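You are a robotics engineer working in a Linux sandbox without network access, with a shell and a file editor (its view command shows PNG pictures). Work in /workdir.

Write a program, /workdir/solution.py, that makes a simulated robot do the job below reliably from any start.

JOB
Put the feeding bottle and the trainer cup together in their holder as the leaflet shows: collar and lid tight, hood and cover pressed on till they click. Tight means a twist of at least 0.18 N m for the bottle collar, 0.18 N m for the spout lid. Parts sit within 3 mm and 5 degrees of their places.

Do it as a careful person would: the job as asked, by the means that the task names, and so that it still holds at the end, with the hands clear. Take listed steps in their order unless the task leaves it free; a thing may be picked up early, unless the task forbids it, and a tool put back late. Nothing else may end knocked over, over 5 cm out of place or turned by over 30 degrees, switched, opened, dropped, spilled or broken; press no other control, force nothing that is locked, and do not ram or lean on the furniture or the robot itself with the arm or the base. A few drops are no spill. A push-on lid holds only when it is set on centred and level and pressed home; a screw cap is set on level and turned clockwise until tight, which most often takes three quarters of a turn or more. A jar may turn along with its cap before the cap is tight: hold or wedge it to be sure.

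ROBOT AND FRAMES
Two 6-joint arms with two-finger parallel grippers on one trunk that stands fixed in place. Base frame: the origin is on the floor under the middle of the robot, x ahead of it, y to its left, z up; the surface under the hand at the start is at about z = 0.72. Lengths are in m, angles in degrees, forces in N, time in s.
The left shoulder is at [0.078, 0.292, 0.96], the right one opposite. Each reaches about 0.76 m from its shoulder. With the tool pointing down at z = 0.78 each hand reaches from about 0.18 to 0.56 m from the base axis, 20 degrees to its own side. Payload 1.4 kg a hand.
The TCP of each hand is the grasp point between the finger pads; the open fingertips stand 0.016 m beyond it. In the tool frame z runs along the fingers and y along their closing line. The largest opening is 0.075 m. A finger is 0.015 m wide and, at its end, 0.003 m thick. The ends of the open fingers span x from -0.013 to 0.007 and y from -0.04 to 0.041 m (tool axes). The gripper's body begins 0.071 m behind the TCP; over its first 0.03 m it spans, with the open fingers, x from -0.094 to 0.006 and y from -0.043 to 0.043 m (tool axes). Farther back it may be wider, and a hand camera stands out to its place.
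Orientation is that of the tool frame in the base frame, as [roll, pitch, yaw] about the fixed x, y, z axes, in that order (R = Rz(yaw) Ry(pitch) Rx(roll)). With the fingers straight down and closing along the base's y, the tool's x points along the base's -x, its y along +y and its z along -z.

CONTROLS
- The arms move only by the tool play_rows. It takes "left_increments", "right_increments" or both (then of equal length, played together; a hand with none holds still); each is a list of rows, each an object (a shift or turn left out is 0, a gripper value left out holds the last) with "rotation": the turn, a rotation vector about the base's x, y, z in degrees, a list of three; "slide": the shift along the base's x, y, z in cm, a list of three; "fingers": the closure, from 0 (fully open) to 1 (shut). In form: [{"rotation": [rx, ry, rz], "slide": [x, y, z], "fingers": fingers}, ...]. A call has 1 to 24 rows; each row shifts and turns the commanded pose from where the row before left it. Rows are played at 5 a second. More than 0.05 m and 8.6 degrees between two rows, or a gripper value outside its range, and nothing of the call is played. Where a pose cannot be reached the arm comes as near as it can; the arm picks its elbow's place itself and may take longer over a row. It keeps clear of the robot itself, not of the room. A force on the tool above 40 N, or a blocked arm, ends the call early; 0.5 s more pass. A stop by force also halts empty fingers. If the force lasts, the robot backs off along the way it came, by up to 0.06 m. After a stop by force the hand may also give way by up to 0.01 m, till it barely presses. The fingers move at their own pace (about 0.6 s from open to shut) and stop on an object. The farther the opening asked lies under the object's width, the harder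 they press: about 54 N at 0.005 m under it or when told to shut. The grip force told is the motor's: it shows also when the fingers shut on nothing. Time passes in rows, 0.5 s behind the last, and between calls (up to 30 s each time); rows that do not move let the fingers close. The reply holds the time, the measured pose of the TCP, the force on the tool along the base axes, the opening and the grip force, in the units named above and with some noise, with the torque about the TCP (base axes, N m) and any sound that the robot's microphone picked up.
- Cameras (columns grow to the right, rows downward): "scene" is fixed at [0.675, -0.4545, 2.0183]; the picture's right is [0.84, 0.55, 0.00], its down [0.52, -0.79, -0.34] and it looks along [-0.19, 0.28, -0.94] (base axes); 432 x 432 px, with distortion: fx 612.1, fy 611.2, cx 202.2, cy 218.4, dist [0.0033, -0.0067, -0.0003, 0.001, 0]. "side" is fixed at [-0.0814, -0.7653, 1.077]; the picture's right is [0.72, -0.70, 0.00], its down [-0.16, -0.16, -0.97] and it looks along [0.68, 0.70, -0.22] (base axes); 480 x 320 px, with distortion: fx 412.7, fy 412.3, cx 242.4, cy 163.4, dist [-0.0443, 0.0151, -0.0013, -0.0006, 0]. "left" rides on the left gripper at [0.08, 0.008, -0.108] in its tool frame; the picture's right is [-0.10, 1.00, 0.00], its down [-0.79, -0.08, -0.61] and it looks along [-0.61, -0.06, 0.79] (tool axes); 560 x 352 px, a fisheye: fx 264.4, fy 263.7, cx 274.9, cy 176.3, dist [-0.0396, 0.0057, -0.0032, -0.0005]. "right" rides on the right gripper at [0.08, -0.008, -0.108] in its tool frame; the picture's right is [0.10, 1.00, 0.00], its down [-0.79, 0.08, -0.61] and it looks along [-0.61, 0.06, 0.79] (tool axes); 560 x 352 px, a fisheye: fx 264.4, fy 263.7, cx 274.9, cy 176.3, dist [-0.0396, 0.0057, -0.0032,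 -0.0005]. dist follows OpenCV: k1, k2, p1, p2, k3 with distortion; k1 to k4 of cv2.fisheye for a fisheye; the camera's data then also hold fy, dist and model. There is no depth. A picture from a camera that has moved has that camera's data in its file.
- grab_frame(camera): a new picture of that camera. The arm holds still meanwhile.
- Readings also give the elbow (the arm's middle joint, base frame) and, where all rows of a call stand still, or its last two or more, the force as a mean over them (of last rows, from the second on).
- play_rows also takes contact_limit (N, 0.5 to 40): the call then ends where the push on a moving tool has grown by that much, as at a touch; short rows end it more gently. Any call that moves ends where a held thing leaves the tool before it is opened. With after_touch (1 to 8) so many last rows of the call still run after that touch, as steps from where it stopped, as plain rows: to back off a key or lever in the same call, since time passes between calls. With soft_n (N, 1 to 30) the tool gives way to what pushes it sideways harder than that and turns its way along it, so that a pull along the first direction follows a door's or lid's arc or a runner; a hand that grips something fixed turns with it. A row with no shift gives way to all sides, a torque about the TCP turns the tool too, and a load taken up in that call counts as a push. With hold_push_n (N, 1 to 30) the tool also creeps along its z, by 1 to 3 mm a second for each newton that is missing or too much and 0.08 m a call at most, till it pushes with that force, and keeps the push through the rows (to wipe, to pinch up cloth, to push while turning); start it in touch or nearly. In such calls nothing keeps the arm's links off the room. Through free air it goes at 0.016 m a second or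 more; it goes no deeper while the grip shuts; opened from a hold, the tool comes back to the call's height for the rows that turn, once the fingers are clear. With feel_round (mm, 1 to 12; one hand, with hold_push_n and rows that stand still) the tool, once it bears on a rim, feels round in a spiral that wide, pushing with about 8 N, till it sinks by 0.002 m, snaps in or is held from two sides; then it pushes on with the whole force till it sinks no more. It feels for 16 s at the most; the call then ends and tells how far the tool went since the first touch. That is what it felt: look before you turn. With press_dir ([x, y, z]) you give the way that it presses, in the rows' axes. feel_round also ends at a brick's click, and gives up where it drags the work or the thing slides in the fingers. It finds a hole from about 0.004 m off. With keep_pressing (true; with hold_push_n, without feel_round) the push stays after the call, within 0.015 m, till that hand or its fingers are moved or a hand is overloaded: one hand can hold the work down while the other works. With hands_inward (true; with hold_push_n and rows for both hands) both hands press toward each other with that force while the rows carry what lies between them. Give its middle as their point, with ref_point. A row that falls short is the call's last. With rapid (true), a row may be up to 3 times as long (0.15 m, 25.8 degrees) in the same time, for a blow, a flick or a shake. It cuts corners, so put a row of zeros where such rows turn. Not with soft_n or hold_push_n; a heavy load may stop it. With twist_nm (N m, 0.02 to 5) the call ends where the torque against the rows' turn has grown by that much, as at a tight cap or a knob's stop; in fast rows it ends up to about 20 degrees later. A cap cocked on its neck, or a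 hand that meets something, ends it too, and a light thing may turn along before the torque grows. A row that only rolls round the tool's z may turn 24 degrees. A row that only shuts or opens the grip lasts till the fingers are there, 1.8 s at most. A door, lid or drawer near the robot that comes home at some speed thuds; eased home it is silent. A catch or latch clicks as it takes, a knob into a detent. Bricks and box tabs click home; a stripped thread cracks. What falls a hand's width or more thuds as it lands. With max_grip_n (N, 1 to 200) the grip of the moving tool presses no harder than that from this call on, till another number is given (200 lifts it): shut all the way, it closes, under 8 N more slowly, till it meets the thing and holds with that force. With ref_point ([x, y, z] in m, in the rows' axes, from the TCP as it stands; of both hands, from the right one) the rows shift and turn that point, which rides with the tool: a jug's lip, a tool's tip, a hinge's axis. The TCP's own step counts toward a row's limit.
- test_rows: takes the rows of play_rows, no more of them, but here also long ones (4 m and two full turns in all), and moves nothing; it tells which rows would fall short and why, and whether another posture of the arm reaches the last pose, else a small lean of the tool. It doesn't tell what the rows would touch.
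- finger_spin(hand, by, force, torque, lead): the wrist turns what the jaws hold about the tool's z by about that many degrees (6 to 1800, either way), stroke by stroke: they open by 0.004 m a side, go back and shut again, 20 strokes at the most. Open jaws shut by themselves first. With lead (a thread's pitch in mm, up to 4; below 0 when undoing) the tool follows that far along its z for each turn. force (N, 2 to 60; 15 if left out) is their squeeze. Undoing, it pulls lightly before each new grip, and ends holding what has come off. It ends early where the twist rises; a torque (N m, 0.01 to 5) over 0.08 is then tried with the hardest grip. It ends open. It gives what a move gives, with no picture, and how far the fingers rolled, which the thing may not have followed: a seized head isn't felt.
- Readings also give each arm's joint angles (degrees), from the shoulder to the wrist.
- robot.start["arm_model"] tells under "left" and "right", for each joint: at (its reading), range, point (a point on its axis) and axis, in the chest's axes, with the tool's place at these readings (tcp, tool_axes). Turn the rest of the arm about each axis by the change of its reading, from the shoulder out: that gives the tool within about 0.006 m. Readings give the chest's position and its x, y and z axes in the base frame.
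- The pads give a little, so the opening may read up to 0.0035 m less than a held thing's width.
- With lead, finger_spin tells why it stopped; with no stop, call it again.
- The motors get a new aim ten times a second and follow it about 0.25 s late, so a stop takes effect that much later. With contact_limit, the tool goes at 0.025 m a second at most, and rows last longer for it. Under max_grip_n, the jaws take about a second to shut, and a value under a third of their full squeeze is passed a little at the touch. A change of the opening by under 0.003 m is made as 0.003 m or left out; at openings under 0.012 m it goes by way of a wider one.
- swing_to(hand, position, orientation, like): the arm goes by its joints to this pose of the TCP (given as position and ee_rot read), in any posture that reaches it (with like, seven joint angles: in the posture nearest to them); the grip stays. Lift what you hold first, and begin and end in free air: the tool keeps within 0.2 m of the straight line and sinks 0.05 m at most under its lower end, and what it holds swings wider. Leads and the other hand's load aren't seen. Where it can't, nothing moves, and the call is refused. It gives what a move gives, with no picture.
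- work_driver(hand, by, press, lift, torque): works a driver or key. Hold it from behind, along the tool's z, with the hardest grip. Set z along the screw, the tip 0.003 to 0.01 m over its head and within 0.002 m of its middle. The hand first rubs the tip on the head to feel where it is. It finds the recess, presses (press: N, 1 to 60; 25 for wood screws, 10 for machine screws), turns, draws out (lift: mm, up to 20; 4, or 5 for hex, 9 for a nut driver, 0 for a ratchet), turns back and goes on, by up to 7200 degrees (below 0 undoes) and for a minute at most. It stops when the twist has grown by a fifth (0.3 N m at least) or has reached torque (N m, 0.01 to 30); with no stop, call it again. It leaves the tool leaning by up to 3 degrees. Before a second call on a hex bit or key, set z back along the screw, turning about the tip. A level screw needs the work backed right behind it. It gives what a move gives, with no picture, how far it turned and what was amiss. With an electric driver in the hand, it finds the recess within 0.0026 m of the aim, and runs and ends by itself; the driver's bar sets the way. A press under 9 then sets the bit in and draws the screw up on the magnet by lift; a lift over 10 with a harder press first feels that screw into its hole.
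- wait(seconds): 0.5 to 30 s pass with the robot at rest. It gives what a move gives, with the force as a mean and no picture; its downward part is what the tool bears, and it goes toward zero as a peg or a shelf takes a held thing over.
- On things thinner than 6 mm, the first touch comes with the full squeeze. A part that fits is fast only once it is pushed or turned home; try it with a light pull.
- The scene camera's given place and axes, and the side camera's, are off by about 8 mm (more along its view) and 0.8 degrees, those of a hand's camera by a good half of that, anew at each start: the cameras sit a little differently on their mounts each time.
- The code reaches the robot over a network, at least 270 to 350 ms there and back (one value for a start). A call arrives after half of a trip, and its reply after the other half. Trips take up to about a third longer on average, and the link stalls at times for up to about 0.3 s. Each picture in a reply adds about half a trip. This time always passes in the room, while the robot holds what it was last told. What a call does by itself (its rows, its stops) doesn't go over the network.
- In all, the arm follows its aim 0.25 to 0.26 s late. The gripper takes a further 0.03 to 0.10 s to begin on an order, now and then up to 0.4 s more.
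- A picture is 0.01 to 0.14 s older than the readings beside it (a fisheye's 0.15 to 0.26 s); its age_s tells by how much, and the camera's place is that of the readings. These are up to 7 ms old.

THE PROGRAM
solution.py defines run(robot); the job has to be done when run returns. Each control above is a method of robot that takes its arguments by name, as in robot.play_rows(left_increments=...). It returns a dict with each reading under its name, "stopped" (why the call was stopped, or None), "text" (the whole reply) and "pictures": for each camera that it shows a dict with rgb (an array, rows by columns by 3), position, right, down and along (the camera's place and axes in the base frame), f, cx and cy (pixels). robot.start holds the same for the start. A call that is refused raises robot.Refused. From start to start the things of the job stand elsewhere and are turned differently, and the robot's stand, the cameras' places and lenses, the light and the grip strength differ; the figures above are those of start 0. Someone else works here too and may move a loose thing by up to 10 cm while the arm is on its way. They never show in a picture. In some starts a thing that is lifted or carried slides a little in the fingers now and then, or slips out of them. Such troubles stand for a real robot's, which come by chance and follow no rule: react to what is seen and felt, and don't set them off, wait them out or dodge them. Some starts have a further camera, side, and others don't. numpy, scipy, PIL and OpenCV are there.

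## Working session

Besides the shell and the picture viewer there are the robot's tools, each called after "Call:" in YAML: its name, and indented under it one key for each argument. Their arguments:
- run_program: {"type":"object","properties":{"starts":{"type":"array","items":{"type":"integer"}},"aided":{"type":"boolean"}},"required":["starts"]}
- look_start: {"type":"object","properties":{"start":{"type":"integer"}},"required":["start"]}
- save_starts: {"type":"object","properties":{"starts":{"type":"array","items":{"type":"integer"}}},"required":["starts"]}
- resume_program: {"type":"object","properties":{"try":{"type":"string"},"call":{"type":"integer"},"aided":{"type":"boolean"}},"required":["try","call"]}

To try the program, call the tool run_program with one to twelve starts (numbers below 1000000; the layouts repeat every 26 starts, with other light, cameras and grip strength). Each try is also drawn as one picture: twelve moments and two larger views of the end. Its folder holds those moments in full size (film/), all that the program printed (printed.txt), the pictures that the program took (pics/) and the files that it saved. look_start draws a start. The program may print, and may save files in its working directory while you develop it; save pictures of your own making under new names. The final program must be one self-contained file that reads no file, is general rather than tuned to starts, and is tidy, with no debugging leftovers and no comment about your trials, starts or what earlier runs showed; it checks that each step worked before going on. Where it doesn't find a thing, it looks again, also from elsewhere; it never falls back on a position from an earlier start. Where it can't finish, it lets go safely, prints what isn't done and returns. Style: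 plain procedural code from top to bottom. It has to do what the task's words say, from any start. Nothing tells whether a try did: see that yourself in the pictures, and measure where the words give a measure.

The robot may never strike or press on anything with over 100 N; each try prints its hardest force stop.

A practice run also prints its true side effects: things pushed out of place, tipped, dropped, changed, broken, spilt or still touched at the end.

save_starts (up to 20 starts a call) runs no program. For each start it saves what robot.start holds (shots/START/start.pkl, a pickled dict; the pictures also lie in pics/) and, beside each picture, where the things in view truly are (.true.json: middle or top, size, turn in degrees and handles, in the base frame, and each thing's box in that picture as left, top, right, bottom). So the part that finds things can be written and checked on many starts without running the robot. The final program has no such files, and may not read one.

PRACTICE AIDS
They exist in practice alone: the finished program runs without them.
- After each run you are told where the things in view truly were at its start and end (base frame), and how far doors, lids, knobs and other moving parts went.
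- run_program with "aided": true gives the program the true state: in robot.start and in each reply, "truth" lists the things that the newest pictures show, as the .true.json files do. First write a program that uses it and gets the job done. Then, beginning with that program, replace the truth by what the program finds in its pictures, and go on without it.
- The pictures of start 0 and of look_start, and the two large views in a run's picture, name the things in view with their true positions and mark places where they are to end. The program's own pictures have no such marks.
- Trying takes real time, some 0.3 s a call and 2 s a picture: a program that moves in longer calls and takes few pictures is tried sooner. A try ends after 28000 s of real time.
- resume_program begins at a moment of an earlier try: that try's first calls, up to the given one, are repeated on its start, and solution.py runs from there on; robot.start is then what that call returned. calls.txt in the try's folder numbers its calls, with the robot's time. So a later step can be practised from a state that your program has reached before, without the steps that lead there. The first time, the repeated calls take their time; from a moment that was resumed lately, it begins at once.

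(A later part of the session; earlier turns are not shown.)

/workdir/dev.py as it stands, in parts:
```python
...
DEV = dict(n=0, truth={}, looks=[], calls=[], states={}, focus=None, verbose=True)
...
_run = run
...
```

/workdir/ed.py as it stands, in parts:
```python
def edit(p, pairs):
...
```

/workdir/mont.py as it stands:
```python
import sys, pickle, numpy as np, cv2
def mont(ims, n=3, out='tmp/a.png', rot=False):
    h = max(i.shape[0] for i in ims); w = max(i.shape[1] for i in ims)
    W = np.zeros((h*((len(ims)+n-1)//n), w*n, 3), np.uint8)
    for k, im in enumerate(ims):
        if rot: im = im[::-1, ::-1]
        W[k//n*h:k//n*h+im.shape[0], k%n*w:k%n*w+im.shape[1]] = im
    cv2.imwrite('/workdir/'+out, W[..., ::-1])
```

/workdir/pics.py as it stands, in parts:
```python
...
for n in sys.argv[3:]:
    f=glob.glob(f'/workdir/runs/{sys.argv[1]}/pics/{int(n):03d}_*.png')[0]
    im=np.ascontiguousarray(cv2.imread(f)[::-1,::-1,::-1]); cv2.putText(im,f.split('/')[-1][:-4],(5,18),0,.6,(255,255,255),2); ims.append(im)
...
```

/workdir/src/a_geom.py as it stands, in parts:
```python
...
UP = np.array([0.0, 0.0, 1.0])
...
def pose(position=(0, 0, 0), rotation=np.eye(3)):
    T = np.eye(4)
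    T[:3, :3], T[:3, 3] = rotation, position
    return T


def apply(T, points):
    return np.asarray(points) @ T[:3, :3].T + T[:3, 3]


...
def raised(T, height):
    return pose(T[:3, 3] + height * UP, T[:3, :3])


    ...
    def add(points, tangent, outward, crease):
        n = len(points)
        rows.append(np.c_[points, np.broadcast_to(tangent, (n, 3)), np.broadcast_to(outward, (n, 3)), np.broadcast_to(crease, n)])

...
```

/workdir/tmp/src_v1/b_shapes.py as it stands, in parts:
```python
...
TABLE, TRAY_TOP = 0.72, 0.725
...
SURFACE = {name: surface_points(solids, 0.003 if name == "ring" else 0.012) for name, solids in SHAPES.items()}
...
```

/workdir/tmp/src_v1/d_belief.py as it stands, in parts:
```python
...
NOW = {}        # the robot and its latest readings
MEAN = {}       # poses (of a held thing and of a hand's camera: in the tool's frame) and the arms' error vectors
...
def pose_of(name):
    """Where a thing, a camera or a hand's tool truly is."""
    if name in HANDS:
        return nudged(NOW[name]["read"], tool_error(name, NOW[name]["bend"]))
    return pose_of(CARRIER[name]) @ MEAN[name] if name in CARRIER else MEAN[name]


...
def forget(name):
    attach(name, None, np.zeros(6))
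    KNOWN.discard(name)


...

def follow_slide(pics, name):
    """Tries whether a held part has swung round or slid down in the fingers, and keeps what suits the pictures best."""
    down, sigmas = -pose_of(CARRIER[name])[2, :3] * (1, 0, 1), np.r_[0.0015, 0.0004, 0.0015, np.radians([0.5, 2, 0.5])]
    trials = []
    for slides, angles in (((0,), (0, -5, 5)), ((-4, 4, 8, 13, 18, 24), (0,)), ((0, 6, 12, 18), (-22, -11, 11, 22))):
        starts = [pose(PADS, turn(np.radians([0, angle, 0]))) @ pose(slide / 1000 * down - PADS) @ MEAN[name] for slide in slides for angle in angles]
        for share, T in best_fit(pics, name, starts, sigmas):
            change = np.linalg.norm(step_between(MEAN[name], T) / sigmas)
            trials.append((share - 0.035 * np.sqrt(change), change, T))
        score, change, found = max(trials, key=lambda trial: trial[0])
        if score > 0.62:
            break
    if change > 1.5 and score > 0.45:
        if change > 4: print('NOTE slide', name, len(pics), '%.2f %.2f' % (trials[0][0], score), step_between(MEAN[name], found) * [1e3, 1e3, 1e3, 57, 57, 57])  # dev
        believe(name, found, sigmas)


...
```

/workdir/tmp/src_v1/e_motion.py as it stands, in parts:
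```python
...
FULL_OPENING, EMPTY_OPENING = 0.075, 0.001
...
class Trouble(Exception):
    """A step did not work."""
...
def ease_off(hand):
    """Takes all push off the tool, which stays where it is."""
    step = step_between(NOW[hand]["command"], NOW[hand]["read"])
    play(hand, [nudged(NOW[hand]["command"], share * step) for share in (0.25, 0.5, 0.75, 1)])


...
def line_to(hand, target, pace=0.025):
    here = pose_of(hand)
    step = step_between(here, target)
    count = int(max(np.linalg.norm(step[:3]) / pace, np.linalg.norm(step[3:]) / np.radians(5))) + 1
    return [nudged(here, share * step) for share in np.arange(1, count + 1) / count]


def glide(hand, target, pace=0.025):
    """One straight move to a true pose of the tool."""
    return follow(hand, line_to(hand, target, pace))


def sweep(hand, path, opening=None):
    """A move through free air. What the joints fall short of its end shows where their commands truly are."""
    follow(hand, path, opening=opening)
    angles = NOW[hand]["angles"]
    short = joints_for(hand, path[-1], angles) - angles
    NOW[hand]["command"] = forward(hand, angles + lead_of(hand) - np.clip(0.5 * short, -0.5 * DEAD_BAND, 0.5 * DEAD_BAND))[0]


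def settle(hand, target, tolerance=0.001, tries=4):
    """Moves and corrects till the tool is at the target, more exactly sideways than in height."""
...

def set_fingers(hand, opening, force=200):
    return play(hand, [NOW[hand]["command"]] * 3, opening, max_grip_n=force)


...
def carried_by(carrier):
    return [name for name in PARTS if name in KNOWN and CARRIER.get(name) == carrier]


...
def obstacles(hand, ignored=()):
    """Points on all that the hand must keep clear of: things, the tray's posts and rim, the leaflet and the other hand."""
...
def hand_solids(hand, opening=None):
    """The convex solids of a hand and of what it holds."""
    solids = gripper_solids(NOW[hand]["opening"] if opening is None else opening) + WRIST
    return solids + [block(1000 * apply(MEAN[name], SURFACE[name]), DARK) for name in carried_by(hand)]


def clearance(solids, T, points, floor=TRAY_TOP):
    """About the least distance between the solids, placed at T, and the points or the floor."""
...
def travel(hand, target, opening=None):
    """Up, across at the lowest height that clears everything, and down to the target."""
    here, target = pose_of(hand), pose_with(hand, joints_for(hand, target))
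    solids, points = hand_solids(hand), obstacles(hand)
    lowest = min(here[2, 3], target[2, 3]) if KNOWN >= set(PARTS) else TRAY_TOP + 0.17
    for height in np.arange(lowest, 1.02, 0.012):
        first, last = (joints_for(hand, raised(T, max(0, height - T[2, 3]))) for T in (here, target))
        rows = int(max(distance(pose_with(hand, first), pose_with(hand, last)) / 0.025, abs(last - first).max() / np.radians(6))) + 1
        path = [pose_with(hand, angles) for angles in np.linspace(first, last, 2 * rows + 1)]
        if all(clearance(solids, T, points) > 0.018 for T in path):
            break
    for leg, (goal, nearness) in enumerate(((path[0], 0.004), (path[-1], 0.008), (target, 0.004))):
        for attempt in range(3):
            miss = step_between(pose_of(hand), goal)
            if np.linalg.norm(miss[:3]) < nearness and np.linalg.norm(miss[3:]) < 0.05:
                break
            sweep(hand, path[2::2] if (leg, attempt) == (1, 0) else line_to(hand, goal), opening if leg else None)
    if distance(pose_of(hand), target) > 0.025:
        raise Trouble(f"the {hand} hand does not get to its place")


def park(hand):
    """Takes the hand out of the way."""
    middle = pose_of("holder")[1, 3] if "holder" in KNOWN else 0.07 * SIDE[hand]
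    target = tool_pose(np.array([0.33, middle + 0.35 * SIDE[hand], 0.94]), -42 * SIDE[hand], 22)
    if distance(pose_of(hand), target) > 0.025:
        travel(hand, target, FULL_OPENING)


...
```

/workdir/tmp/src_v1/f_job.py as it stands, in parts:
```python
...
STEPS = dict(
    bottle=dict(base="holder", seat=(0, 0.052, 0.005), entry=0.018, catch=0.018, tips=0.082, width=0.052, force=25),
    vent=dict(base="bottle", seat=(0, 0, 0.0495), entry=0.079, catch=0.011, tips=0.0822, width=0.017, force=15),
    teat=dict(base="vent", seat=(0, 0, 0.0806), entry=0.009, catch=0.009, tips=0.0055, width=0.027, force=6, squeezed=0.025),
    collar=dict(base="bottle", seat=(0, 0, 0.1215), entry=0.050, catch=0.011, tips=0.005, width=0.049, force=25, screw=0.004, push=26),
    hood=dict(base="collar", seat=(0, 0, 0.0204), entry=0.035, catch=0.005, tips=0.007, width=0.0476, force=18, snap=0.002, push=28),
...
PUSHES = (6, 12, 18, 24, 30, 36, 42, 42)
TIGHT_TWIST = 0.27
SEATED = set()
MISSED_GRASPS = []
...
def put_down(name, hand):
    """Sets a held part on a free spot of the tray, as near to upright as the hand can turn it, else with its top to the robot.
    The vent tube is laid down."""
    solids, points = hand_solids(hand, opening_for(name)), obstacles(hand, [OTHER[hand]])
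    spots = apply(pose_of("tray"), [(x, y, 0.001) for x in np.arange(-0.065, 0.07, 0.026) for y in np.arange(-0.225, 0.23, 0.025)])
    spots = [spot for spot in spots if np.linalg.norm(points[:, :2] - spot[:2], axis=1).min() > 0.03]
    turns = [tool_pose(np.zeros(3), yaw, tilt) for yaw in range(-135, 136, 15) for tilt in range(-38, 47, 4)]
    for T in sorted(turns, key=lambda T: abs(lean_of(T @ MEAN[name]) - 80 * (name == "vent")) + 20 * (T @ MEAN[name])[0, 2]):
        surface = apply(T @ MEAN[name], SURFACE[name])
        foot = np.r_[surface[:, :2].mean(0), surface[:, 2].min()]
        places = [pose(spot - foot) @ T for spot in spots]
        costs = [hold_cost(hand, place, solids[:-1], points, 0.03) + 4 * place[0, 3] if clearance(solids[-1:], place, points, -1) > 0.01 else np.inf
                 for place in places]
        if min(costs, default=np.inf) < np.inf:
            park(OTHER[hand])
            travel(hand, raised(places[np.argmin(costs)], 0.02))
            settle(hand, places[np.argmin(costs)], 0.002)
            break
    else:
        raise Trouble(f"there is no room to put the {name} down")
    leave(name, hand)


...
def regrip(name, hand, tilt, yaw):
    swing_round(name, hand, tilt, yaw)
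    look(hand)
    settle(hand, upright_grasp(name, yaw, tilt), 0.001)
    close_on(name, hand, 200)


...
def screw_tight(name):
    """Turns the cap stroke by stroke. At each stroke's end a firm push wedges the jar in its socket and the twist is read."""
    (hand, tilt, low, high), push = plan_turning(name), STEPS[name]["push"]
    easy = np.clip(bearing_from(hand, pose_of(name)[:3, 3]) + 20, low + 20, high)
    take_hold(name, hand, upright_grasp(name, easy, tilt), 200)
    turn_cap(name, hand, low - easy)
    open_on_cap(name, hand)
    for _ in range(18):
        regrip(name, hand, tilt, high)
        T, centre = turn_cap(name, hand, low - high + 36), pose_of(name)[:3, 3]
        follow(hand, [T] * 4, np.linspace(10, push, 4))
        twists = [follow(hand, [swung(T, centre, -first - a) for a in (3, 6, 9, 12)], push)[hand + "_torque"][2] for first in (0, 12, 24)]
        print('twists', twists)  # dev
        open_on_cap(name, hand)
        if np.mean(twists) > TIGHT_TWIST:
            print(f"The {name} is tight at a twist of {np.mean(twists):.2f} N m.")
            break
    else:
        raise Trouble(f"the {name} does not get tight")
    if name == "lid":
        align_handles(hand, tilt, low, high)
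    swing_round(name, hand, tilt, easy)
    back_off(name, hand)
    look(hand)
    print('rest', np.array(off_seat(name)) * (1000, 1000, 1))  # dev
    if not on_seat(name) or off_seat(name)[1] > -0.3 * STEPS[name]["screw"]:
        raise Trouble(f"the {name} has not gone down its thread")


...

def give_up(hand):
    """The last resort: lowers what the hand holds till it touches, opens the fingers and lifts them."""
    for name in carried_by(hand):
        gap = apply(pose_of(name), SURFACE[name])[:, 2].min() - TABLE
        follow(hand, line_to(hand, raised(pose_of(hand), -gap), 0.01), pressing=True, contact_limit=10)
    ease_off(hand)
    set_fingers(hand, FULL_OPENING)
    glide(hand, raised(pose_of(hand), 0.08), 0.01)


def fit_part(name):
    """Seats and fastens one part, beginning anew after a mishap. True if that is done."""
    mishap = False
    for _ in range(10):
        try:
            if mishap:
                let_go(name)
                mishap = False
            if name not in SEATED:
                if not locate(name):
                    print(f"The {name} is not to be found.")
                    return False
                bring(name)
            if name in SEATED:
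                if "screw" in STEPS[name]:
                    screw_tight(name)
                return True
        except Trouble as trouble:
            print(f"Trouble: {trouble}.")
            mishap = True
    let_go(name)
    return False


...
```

View /workdir/tmp/a.png

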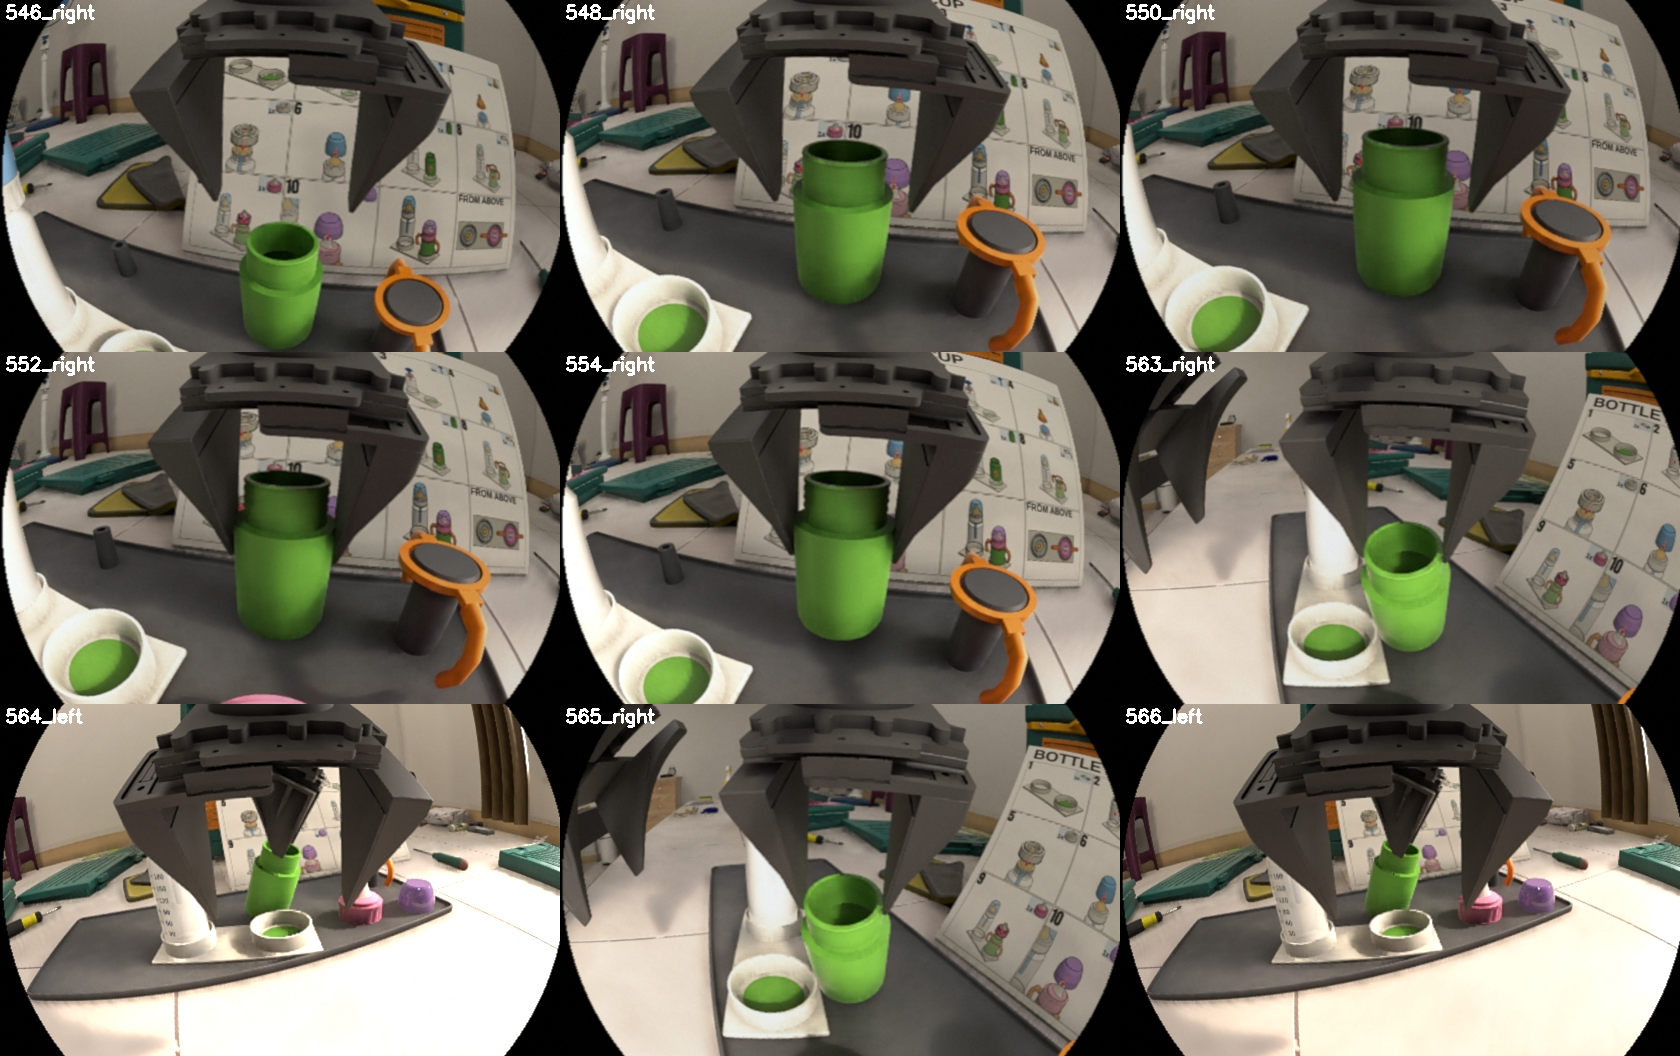

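```bash
cd /workdir && grep -h "NOTE slide" runs/02[5-9]*/printed.txt runs/03[01]*/printed.txt | cut -c1-100 | head -40; echo; for d in runs/025* runs/030* runs/031_start55; do echo -n "${d:5}: "; python3 - "$d" <<'EOF'
import sys,re
out=[]
for l in open(sys.argv[1]+'/printed.txt'):
    if l.startswith('turning'): out.append('| '+l.split("'")[1][0]+':')
    if l.startswith('twists'):
        v=eval(l[7:]); out.append('%d'%round(100*sum(v)/3)+(str([round(100*x) for x in v]).replace(' ','') if sum(v)/3>.15 else ''))
print(*out)
EOF
done
```

```text
NOTE slide teat 2 0.92 0.93 [ 1.1  0.  -1.2 -0.3  8.5  0.3]
NOTE slide bottle 2 0.60 0.64 [ 4.6  0.5 16.3 -0.2 -2.6  0.1]
NOTE slide ring 2 0.61 0.84 [ 0.4 -0.5 -0.2 -0.7  5.4 -4. ]
NOTE slide ring 1 0.87 0.88 [-1.9  2.6  3.6  0.1  0.   0.8]
NOTE slide teat 2 0.84 0.84 [ 1.   0.  -1.4 -0.1  8.9  0.1]
NOTE slide cup 1 0.69 0.76 [-5.3 -0.1 -2.  -0.  -4.9 -0. ]
NOTE slide ring 1 0.90 0.90 [-0.8 -1.8  1.6 -0.8  0.4  0.3]
NOTE slide ring 1 0.79 0.81 [ 0.2 -0.3  3.7 -0.4 -3.1 -1.7]
NOTE slide lid 2 0.66 0.70 [ 2.7  0.1 -0.1 -0.1 11.8  0.1]
NOTE slide bottle 1 0.84 0.84 [-0.1 -1.6 -0.3  0.7  0.2 -0.3]
NOTE slide bottle 2 0.76 0.76 [-4.4 -0.5  3.1  0.1 -2.8 -0. ]
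NOTE slide teat 2 0.89 0.89 [ 1.3  0.  -0.8 -0.7  7.5  0.4]
NOTE slide ring 1 0.90 0.90 [-0.2  0.1  1.8  0.4 -1.2  2.4]
NOTE slide ring 2 0.87 0.88 [ 1.9 -0.9  0.5  0.9 -0.3 -2.7]

025_start27: | l: 5 5 3 5 22[7,16,44] 32[24,38,33] | r: 9 5 6 9 37[23,53,34]
025_start28: | l: 3 6 2 7 15 33[35,35,29] | r: 4 3 8 30[29,32,30]
025_start29: | l: 10 9 7 9 12 42[43,46,38]
025_start31: | l: 5 4 2 4 14 26[22,32,23] 30[33,28,30] | r: 6 9 4 7 30[29,32,30]
025_start32: | l: 5 4 4 5 16[2,16,29] 31[29,36,28] | r: 6 8 6 4 31[30,28,35]
025_start33: | l: 8 4 7 7 12 31[23,27,43] | r: 6 9 7 8 27[27,24,30] 35[32,45,29]
025_start34: | l: 8 8 6 6 18[7,19,27] 23[21,28,19] 22[15,20,31] 27[19,35,28] | r: 8 8 5 29[21,30,37]
025_start38: | l: 7 3 3 5 20[10,20,29] 35[27,43,36] | r: 7 7 9 9 7 7 7 6 7 17[5,19,27] 28[24,25,34]
025_start40: | l: 3 6 6 4 16[6,15,26] 24[26,22,25] 37[44,30,37] | r: 5 5 5 38[26,49,38]
025_start42: | l: 5 3 8 6 15[7,13,26] 28[25,29,30]
025_start43: | l: 10 9 8 9 26[7,27,43] 33[36,32,30] | r: 7 7 4 8 32[32,32,32]
025_start50: | l: 4 5 2 8 14 33[30,36,33] | r: 6 8 7 6 6 6 7 7 | r: 33[30,37,33]
030_start55: 
030_start66: | l: 5 6 7 8 11 23[26,19,24] 24[31,17,24] 26[22,25,32] 32[32,23,42] | r: 7 2 6 30[22,39,30]
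030_start68: | l: 5 3 6 10 19[15,12,29] 36[24,40,43] | r: 6 4 6 5 26[32,24,23] 29[34,24,30]
031_start55: | l: 9 7 8 8 23[13,20,35] 40[24,52,45] | r: 7 6 8 5 26[22,9,48] 40[35,40,46]
```

```bash
cd /workdir && python3 - <<'EOF'
import glob,numpy as np
lo=[];rows=[]
for d in sorted(glob.glob('runs/02[4589]*')+glob.glob('runs/03[01]*')):
    cur=[]
    for l in open(d+'/printed.txt'):
        if l.startswith('turning'): cur=[]
        if l.startswith('twists'):
            v=eval(l[7:]); cur.append(v)
            if np.mean(v)>0.27 and len(cur)>2:
                base=np.array(cur[:2]); lo.append(base)
                rows.append((np.max(cur)-base.mean(), np.mean(v)-base.mean(), base.mean(), d[5:]))
lo=np.array(lo); print('loose sd within stroke', lo.std(2,ddof=1).mean(), 'min',lo.min(),'max',lo.max(), 'n', len(rows))
print('peak minus loose, lowest:', [round(r[0],2) for r in sorted(rows)[:12]])
print('mean minus loose, lowest:', [round(r[1],2) for r in sorted(rows,key=lambda r:r[1])[:12]])
print('loose means, highest:', [round(r[2],2) for r in sorted(rows,key=lambda r:-r[2])[:12]])
EOF
```

```text
loose sd within stroke 0.023218875367790482 min -0.02 max 0.14 n 58
peak minus loose, lowest: [np.float64(0.21), np.float64(0.24), np.float64(0.24), np.float64(0.25), np.float64(0.25), np.float64(0.25), np.float64(0.26), np.float64(0.26), np.float64(0.27), np.float64(0.27), np.float64(0.27), np.float64(0.27)]
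mean minus loose, lowest: [np.float64(0.19), np.float64(0.2), np.float64(0.21), np.float64(0.21), np.float64(0.21), np.float64(0.21), np.float64(0.22), np.float64(0.22), np.float64(0.22), np.float64(0.23), np.float64(0.23), np.float64(0.23)]
loose means, highest: [np.float64(0.1), np.float64(0.09), np.float64(0.09), np.float64(0.09), np.float64(0.08), np.float64(0.08), np.float64(0.08), np.float64(0.08), np.float64(0.08), np.float64(0.08), np.float64(0.08), np.float64(0.07)]
```

```bash
cd /workdir && grep -c "does not go on" runs/02[4-9]*/printed.txt runs/03*/printed.txt | grep -v ":0"; ls runs/032_start1063/pics/*.png | awk -F/ '{print $NF}' | sed 's/.png//; s/left/l/; s/right/r/' | awk -F_ '$1>=130 && $1<=300' | tr '\n' ' '; echo; ls runs/032_start1046/pics/*.png | awk -F/ '{print $NF}' | sed 's/.png//; s/left/l/; s/right/r/' | awk -F_ '$1>=130 && $1<=300' | tr '\n' ' '
```

```text
runs/032_start1046/printed.txt:1
runs/032_start1063/printed.txt:1
131_l 133_l 135_l 137_l 143_l 144_r 150_l 151_r 154_l 155_r 162_l 163_r 170_l 171_r 175_l 176_r 184_l 185_r 190_l 191_r 196_l 197_r 201_l 202_r 210_l 211_r 216_l 217_r 221_l 222_r 228_l 229_r 237_l 238_r 244_l 245_r 253_l 254_r 272_l 274_l 276_l 279_l 283_l 286_l 288_l 290_l 296_l 297_r 299_l 300_r 
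130_l 138_l 141_l 147_l 149_l 151_l 157_l 158_r 162_l 163_r 170_l 171_r 177_l 178_r 183_l 184_r 187_l 188_r 195_l 196_r 202_l 203_r 208_l 209_r 214_l 215_r 219_l 220_r 225_l 226_r 233_l 234_r 241_l 242_r 249_l 250_r 256_l 257_r 260_l 261_r 280_l 282_l 284_l 288_l 291_l 295_l 297_l 299_l 
```

```bash
cd /workdir && cat > pics2.py <<'EOF'
# pics2.py run cols half k n1 n2 ... : crops round the amber blob
import sys, glob, cv2, numpy as np
from mont import mont
ims=[]; half,k=int(sys.argv[3]),int(sys.argv[4])
for n in sys.argv[5:]:
    f=glob.glob(f'/workdir/runs/{sys.argv[1]}/pics/{int(n):03d}_*.png')[0]
    im=np.ascontiguousarray(cv2.imread(f)[::-1,::-1,::-1]); c=(190,285)
    im=cv2.resize(im[c[0]-half:c[0]+half,c[1]-half:c[1]+half],None,fx=k,fy=k,interpolation=cv2.INTER_CUBIC)
    cv2.putText(im,f.split('/')[-1][:-4],(5,18),0,.6,(255,255,255),2); ims.append(im)
mont(ims,int(sys.argv[2]))
EOF
python3 pics2.py 032_start1063 6 65 2 137 143 150 154 162 170 175 184 190 196 244 253 144 151 155 163 171 176 185 191 197 202 245 254
```

```text
(no output)
```

View /workdir/tmp/a.png

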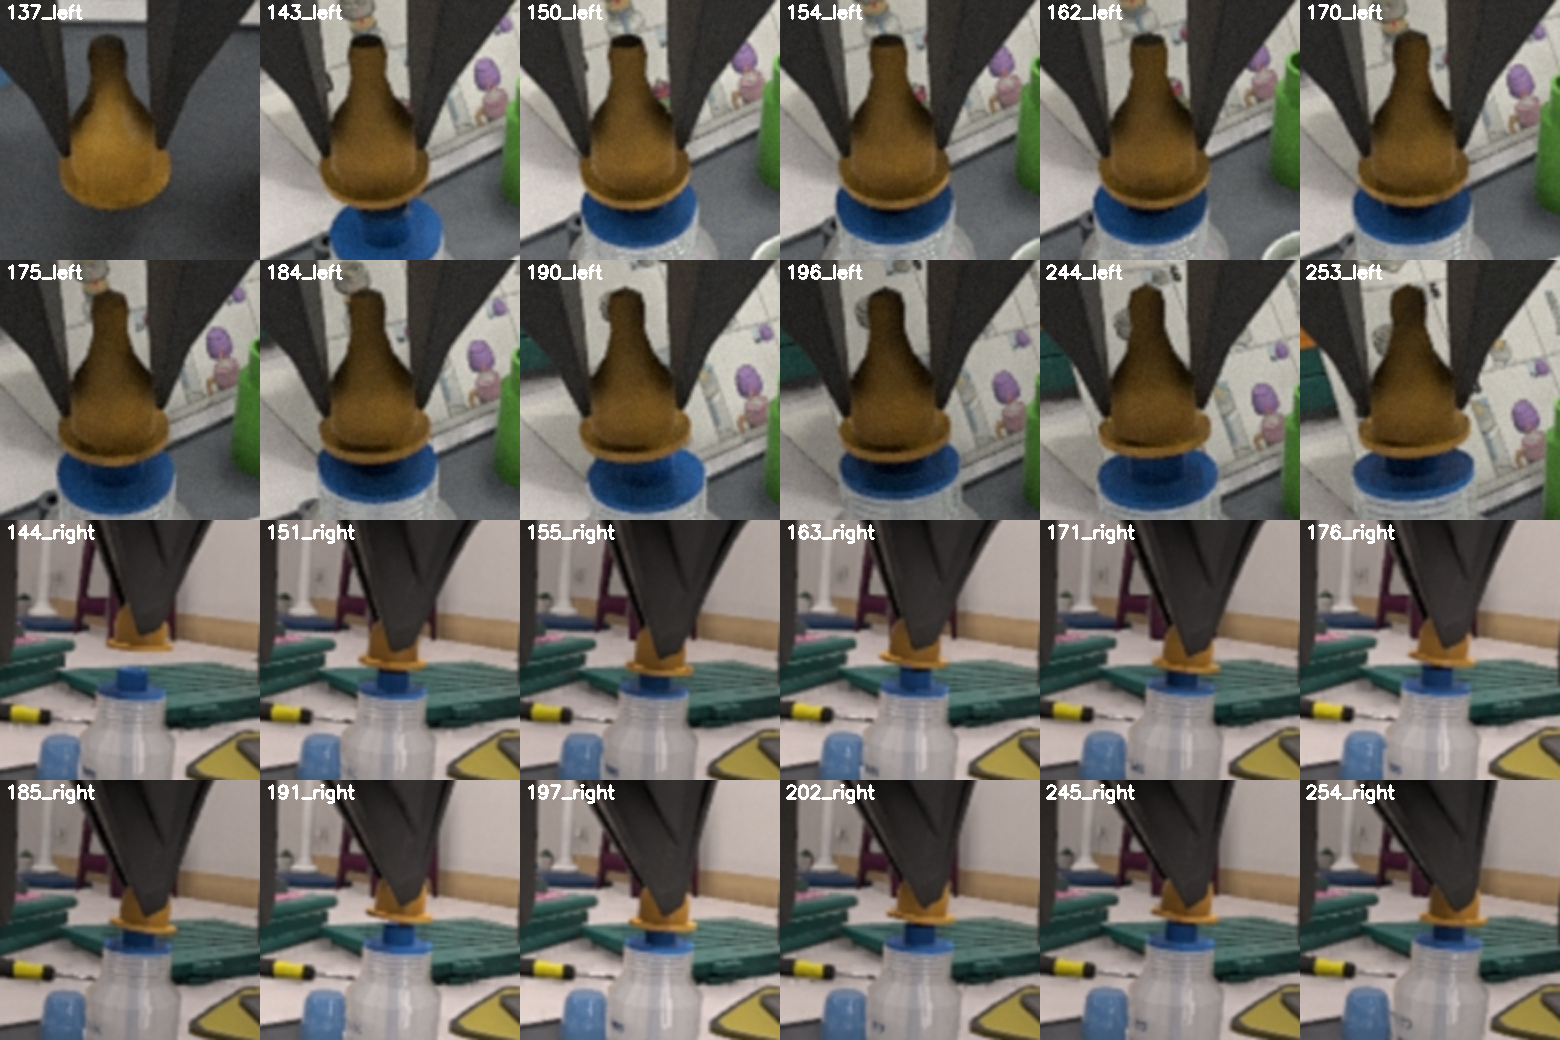

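```bash
cd /workdir && cat > /tmp/e.py <<'EOF'
from ed import edit
edit('d_belief.py', [('''    for slides, angles in (((0,), (0, -5, 5)), ((-4, 4, 8, 13, 18, 24), (0,)), ((0, 6, 12, 18), (-22, -11, 11, 22))):
''', '''    for slides, angles in SLIDES:
'''),
('''def follow_slide(pics, name):''', '''# Slides (mm) and pivots (degrees) of a part in the fingers, the likely ones first. A jar may slide till it hangs by its neck.
SLIDES = [((0,), (0, -5, 5)), ((-4, 4, 8, 13, 18, 24), (0,)), ((0, 6, 12, 18), (-22, -11, 11, 22)), ((25, 32, 39, 46), (-20, -10, 0, 10, 20))]


def follow_slide(pics, name):''')])
edit('e_motion.py', [('''def set_fingers(''', '''def lower(hand, target):
    """Lowers the tool step by step to the target, or till what it holds stands on something."""
    for T in line_to(hand, target, 0.008):
        sweep(hand, [T])
        if pose_of(hand)[2, 3] > T[2, 3] + 0.006:
            ease_off(hand)
            return


def set_fingers('''),
('''    """Up, across at the lowest height that clears everything, and down to the target."""''',
 '''    """Up, across at the lowest height that clears everything, and down to the target. A held jar gets room to slide down."""'''),
('''    solids, points = hand_solids(hand), obstacles(hand)
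    lowest =''', '''    solids, points = hand_solids(hand), obstacles(hand)
    sag = 0.03 if {"bottle", "cup"} & set(carried_by(hand)) else 0
    lowest ='''),
('''if all(clearance(solids, T, points) > 0.018 for T in path):''', '''if all(clearance(solids, raised(T, -sag), points) > 0.018 for T in path):''')])
edit('f_job.py', [('''            travel(hand, raised(places[np.argmin(costs)], 0.02))
            settle(hand, places[np.argmin(costs)], 0.002)
''', '''            travel(hand, raised(places[np.argmin(costs)], 0.045))
            lower(hand, places[np.argmin(costs)])
'''),
(('def give_up(hand):', 'def fit_part'), '''def give_up(hand):
    """The last resort: lowers what the hand holds till it stands on something, opens the fingers and takes them away."""
    for name in carried_by(hand):
        lower(hand, raised(pose_of(hand), TABLE - apply(pose_of(name), SURFACE[name])[:, 2].min()))
        forget(name)
    ease_off(hand)
    set_fingers(hand, FULL_OPENING)
    glide(hand, raised(pose_of(hand), 0.08), 0.01)
    park(hand)


'''),
('''TIGHT_TWIST = 0.27
''', '''TIGHT_TWIST = 0.21
IDLE_TWIST = (0.06, 0.15)      # on a loose cap the wrist's friction reads as a twist in this range
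'''),
('''    for _ in range(18):
        regrip(name, hand, tilt, high)''', '''    strokes = []
    for _ in range(18):
        regrip(name, hand, tilt, high)'''),
('''        if np.mean(twists) > TIGHT_TWIST:
            print(f"The {name} is tight at a twist of {np.mean(twists):.2f} N m.")
''', '''        strokes.append(np.mean(twists))
        twist = strokes[-1] - max(IDLE_TWIST[0], np.median([stroke for stroke in strokes if stroke < IDLE_TWIST[1]] or 0))
        if twist > TIGHT_TWIST:
            print(f"The {name} is tight at a twist of {twist:.2f} N m.")
''')])
EOF
PYTHONPATH=. python3 /tmp/e.py; python3 build.py; python3 chk.py | head -3
cat > s9.py <<'EOF'
# emulates a jar that has slid down to its neck: takes it by the neck, then believes it is held by the body
NECK = dict(bottle=(0.120, 0.0364), cup=(0.082, 0.0444)); DONE = set(); MODE = {}
_bring, _set_on = bring, set_on; SAVED = {}
def bring(name):
    if MODE['neck'] and name in NECK and name not in DONE:
        SAVED[name] = dict(STEPS[name]); STEPS[name].update(tips=NECK[name][0], width=NECK[name][1])
    return _bring(name)
_touch = touches_only_pads
def touches_only_pads(name, grip):
    return name in SAVED or _touch(name, grip)
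def set_on(name, hand, yaw):
    if name in SAVED:
        d = STEPS[name]['tips'] - SAVED[name]['tips']; STEPS[name].update(SAVED.pop(name)); DONE.add(name)
        MEAN[name] = MEAN[name] @ pose(d * UP); print('NOTE NECK', name, d)
        if MODE['blind']:
            raise Trouble('test: not seen')
    return _set_on(name, hand, yaw)
def script():
    x = DEV['truth']['feeding bottle']['centre']
    MODE['neck'] = abs(x[1] - 0.168) > 0.005
    MODE['blind'] = x[1] > 0.2
    print('NOTE MODE', MODE)
    _run(NOW['robot'])
EOF
python3 build.py dev s9.py
```

```text
unused top: ['run']
1748 lines; longest 150
1650 print(f"The {name} is tight at a twist of {twist:.2f} N m.")
```

Call:
run_program:
  starts: [1046,1063,1061,1048]
  aided: true

```text
start 1046: the program ran to its end; ended at 1064 s after 621 calls; force stops 0; side effects: none; picture: runs/033_start1046/film.png
truly, at the start (base frame, m): feeding bottle middle [0.584, 0.168, 0.789], turned -90.0 degrees; vent tube middle [0.604, 0.05, 0.77], turned -90.0 degrees; bottle teat middle [0.482, 0.165, 0.746], turned -90.0 degrees; trainer cup middle [0.588, -0.115, 0.77], turned -90.0 degrees; handle ring middle [0.572, -0.208, 0.759], turned 0.0 degrees; bottle collar middle [0.482, 0.248, 0.737], turned -90.0 degrees; bottle hood middle [0.584, 0.252, 0.747], turned -90.0 degrees; spout lid middle [0.482, -0.128, 0.749], turned -90.0 degrees; spout cover middle [0.464, -0.215, 0.742], turned -90.0 degrees; right pink door handle screw middle [0.491, 0.683, 0.884], turned to 0.0 degrees (shut 0.0, open 720.0); screwdriver middle [0.63, -0.469, 0.731], turned 84.0 degrees; cabinet top panel middle [0.284, -0.815, 0.74], turned -94.0 degrees
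truly, at the end (base frame, m): feeding bottle middle [0.504, 0.071, 0.794], turned 9.0 degrees; vent tube middle [0.504, 0.071, 0.825], turned 21.0 degrees; bottle teat middle [0.504, 0.071, 0.882], turned -16.0 degrees; trainer cup middle [0.501, -0.034, 0.775], turned 137.0 degrees; handle ring middle [0.501, -0.034, 0.777], turned 89.0 degrees; bottle collar middle [0.504, 0.071, 0.859], turned 162.0 degrees; bottle hood middle [0.504, 0.071, 0.888], turned -60.0 degrees; spout lid middle [0.501, -0.034, 0.826], turned -97.0 degrees; spout cover middle [0.501, -0.034, 0.841], turned -94.0 degrees; right pink door handle screw middle [0.491, 0.683, 0.884], turned to 0.0 degrees (shut 0.0, open 720.0); screwdriver middle [0.63, -0.469, 0.731], turned 84.0 degrees; screwdriver middle [0.668, 0.451, 0.733], turned 42.0 degrees
truly, parts that move: right pink door handle screw turns from 0 (shut) to 720 (open) degrees: 0 at the start, 0 to 0 on the way, 0 at the end; left teal door pivot pin slides from 0 (shut) to 8 (open) mm: -0 at the start, -0 to -0 on the way, -0 at the end; left teal door handle screw turns from 0 (shut) to 720 (open) degrees: -0 at the start, -0 to -0 on the way, -0 at the end; left pink door pivot pin slides from 0 (shut) to 8 (open) mm: -0 at the start, -0 to -0 on the way, -0 at the end; left orange cabinet door turns from 0 (shut) to 150 (open) degrees: 0 at the start, 0 to 0 on the way, 0 at the end; loose left panel upper front barb slides from 0 (shut) to 4 (open) mm: -0 at the start, -0 to -0 on the way, -0 at the end; loose right panel upper rear barb slides from 0 (shut) to 4 (open) mm: -0 at the start, -0 to -0 on the way, -0 at the end; left orange door handle screw turns from 0 (shut) to 720 (open) degrees: 0 at the start, 0 to 0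 on the way, 0 at the end

start 1063: the program ran to its end; ended at 1026 s after 620 calls; force stops 0; side effects: none; picture: runs/033_start1063/film.png
truly, at the start (base frame, m): feeding bottle middle [0.534, 0.168, 0.789], turned -90.0 degrees; vent tube middle [0.554, 0.05, 0.77], turned -90.0 degrees; bottle teat middle [0.432, 0.165, 0.746], turned -90.0 degrees; trainer cup middle [0.538, -0.115, 0.77], turned -90.0 degrees; handle ring middle [0.522, -0.208, 0.759], turned 0.0 degrees; bottle collar middle [0.432, 0.248, 0.737], turned -90.0 degrees; bottle hood middle [0.534, 0.252, 0.747], turned -90.0 degrees; spout lid middle [0.432, -0.128, 0.749], turned -90.0 degrees; spout cover middle [0.414, -0.215, 0.742], turned -90.0 degrees; twin holder middle [0.452, 0.02, 0.736], turned -90.0 degrees; right pink door pivot pin middle [0.408, 0.699, 0.866], slid to -0.0 (shut 0.0, open 0.008); drying tray middle [0.482, 0.02, 0.752], turned -90.0 degrees; leaflet middle [0.715, -0.21, 0.853], turned -90.0 degrees; screwdriver middle [0.58, -0.469, 0.731], turned 84.0 degrees; screwdriver middle [0.618, 0.451, 0.733], turned 42.0 degrees; loose right pink cabinet door middle [0.592, 0.727, 0.855], turned 132.0 degrees
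truly, at the end (base frame, m): feeding bottle middle [0.453, 0.071, 0.794], turned 19.0 degrees; vent tube middle [0.453, 0.07, 0.825], turned 44.0 degrees; bottle teat middle [0.453, 0.071, 0.882], turned -17.0 degrees; trainer cup middle [0.452, -0.034, 0.775], turned 149.0 degrees; handle ring middle [0.452, -0.033, 0.777], turned -91.0 degrees; bottle collar middle [0.453, 0.071, 0.859], turned 155.0 degrees; bottle hood middle [0.453, 0.071, 0.888], turned -73.0 degrees; spout lid middle [0.452, -0.034, 0.826], turned -18.0 degrees; spout cover middle [0.452, -0.034, 0.841], turned -64.0 degrees; screwdriver middle [0.58, -0.469, 0.731], turned 84.0 degrees; screwdriver middle [0.618, 0.451, 0.733], turned 42.0 degrees; leaflet middle [0.715, -0.21, 0.853], turned -90.0 degrees; twin holder middle [0.452, 0.018, 0.736], turned -91.0 degrees; drying tray middle [0.482, 0.02, 0.752], turned -90.0 degrees
truly, parts that move: right pink door pivot pin slides from 0 (shut) to 8 (open) mm: -0 at the start, -0 to -0 on the way, -0 at the end; left teal door handle screw turns from 0 (shut) to 720 (open) degrees: -0 at the start, -0 to -0 on the way, -0 at the end; left teal door pivot pin slides from 0 (shut) to 8 (open) mm: -0 at the start, -0 to -0 on the way, -0 at the end; left pink door pivot pin slides from 0 (shut) to 8 (open) mm: -0 at the start, -0 to -0 on the way, -0 at the end; left orange cabinet door turns from 0 (shut) to 150 (open) degrees: 0 at the start, 0 to 0 on the way, 0 at the end; loose left panel upper front barb slides from 0 (shut) to 4 (open) mm: -0 at the start, -0 to -0 on the way, -0 at the end; loose right panel upper rear barb slides from 0 (shut) to 4 (open) mm: -0 at the start, -0 to -0 on the way, -0 at the end; right orange cabinet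 door turns from 0 (shut) to 150 (open) degrees: 0 at the start, 0 to 0 on the way, 0 at the end

start 1061: the program ran to its end; ended at 1054 s after 636 calls; force stops 0; side effects: none; picture: runs/033_start1061/film.png
truly, at the start (base frame, m): feeding bottle middle [0.534, 0.118, 0.789], turned -90.0 degrees; vent tube middle [0.554, 0.0, 0.77], turned -90.0 degrees; bottle teat middle [0.432, 0.115, 0.746], turned -90.0 degrees; trainer cup middle [0.538, -0.165, 0.77], turned -90.0 degrees; handle ring middle [0.522, -0.258, 0.759], turned 0.0 degrees; bottle collar middle [0.432, 0.198, 0.737], turned -90.0 degrees; bottle hood middle [0.534, 0.202, 0.747], turned -90.0 degrees; spout lid middle [0.432, -0.178, 0.749], turned -90.0 degrees; spout cover middle [0.414, -0.265, 0.742], turned -90.0 degrees; twin holder middle [0.452, -0.03, 0.736], turned -90.0 degrees; drying tray middle [0.482, -0.03, 0.752], turned -90.0 degrees
truly, at the end (base frame, m): feeding bottle middle [0.458, 0.019, 0.794], turned 16.0 degrees; vent tube middle [0.458, 0.02, 0.825], turned 34.0 degrees; bottle teat middle [0.458, 0.02, 0.882], turned -94.0 degrees; trainer cup middle [0.456, -0.084, 0.775], turned 173.0 degrees; handle ring middle [0.456, -0.084, 0.777], turned -90.0 degrees; bottle collar middle [0.458, 0.019, 0.859], turned 161.0 degrees; bottle hood middle [0.458, 0.019, 0.888], turned -67.0 degrees; spout lid middle [0.456, -0.084, 0.826], turned -28.0 degrees; spout cover middle [0.456, -0.084, 0.841], turned -108.0 degrees; screwdriver middle [0.58, -0.519, 0.731], turned 84.0 degrees; screwdriver middle [0.618, 0.401, 0.733], turned 42.0 degrees; leaflet middle [0.715, -0.26, 0.853], turned -90.0 degrees; drying tray middle [0.483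, -0.031, 0.752], turned -90.0 degrees; twin holder middle [0.456, -0.033, 0.736], turned -91.0 degrees
truly, parts that move: right pink door pivot pin slides from 0 (shut) to 8 (open) mm: -0 at the start, -0 to -0 on the way, -0 at the end; right pink door handle screw turns from 0 (shut) to 720 (open) degrees: 0 at the start, 0 to 0 on the way, 0 at the end; right teal door pivot pin slides from 0 (shut) to 8 (open) mm: -0 at the start, -0 to -0 on the way, -0 at the end; left teal door pivot pin slides from 0 (shut) to 8 (open) mm: -0 at the start, -0 to -0 on the way, -0 at the end; left teal door handle screw turns from 0 (shut) to 720 (open) degrees: -0 at the start, -0 to -0 on the way, -0 at the end; left pink door pivot pin slides from 0 (shut) to 8 (open) mm: -0 at the start, -0 to -0 on the way, -0 at the end; left orange cabinet door turns from 0 (shut) to 150 (open) degrees: 0 at the start, 0 to 0 on the way, 0 at the end; right orange cabinet door turns from 0 (shut) to 150 (open) degrees: 0 at the start, 0 to 0 on the way, 0 at the end

start 1048: the program ran to its end; ended at 1150 s after 651 calls; force stops 0; side effects: none; picture: runs/033_start1048/film.png
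truly, at the start (base frame, m): feeding bottle middle [0.534, 0.218, 0.789], turned -90.0 degrees; vent tube middle [0.554, 0.1, 0.77], turned -90.0 degrees; bottle teat middle [0.432, 0.215, 0.746], turned -90.0 degrees; trainer cup middle [0.538, -0.065, 0.77], turned -90.0 degrees; handle ring middle [0.522, -0.158, 0.759], turned 0.0 degrees; bottle collar middle [0.432, 0.298, 0.737], turned -90.0 degrees; bottle hood middle [0.534, 0.302, 0.747], turned -90.0 degrees; spout lid middle [0.432, -0.078, 0.749], turned -90.0 degrees; spout cover middle [0.414, -0.165, 0.742], turned -90.0 degrees; twin holder middle [0.452, 0.07, 0.736], turned -90.0 degrees; screwdriver middle [0.58, -0.419, 0.731], turned 84.0 degrees; drying tray middle [0.482, 0.07, 0.752], turned -90.0 degrees; cabinet top panel middle [0.234, -0.765, 0.74], turned -94.0 degrees
truly, at the end (base frame, m): feeding bottle middle [0.454, 0.122, 0.794], turned 13.0 degrees; vent tube middle [0.454, 0.122, 0.825], turned 40.0 degrees; bottle teat middle [0.454, 0.121, 0.882], turned -5.0 degrees; trainer cup middle [0.454, 0.017, 0.775], turned 165.0 degrees; handle ring middle [0.454, 0.017, 0.777], turned -90.0 degrees; bottle collar middle [0.454, 0.122, 0.859], turned 157.0 degrees; bottle hood middle [0.454, 0.122, 0.888], turned -176.0 degrees; spout lid middle [0.454, 0.017, 0.826], turned 21.0 degrees; spout cover middle [0.454, 0.017, 0.841], turned -78.0 degrees; screwdriver middle [0.58, -0.419, 0.731], turned 84.0 degrees; screwdriver middle [0.618, 0.501, 0.733], turned 42.0 degrees; leaflet middle [0.715, -0.161, 0.853], turned -89.0 degrees; twin holder middle [0.453, 0.069, 0.736], turned -90.0 degrees; drying tray middle [0.482, 0.07, 0.752], turned -90.0 degrees; loose right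 pink cabinet door middle [0.592, 0.777, 0.855], turned 132.0 degrees
truly, parts that move: right pink door handle screw turns from 0 (shut) to 720 (open) degrees: 0 at the start, 0 to 0 on the way, 0 at the end; right pink door pivot pin slides from 0 (shut) to 8 (open) mm: -0 at the start, -0 to -0 on the way, -0 at the end; left teal door pivot pin slides from 0 (shut) to 8 (open) mm: -0 at the start, -0 to -0 on the way, -0 at the end; left teal door handle screw turns from 0 (shut) to 720 (open) degrees: -0 at the start, -0 to -0 on the way, -0 at the end; left pink door pivot pin slides from 0 (shut) to 8 (open) mm: -0 at the start, -0 to -0 on the way, -0 at the end; left orange cabinet door turns from 0 (shut) to 150 (open) degrees: 0 at the start, 0 to 0 on the way, 0 at the end; loose left panel upper front barb slides from 0 (shut) to 4 (open) mm: -0 at the start, -0 to -0 on the way, -0 at the end; loose right panel upper rear barb slides from 0 (shut) to 4 (open) mm: -0 at the start, -0 to -0 on the way, -0 at the end
```

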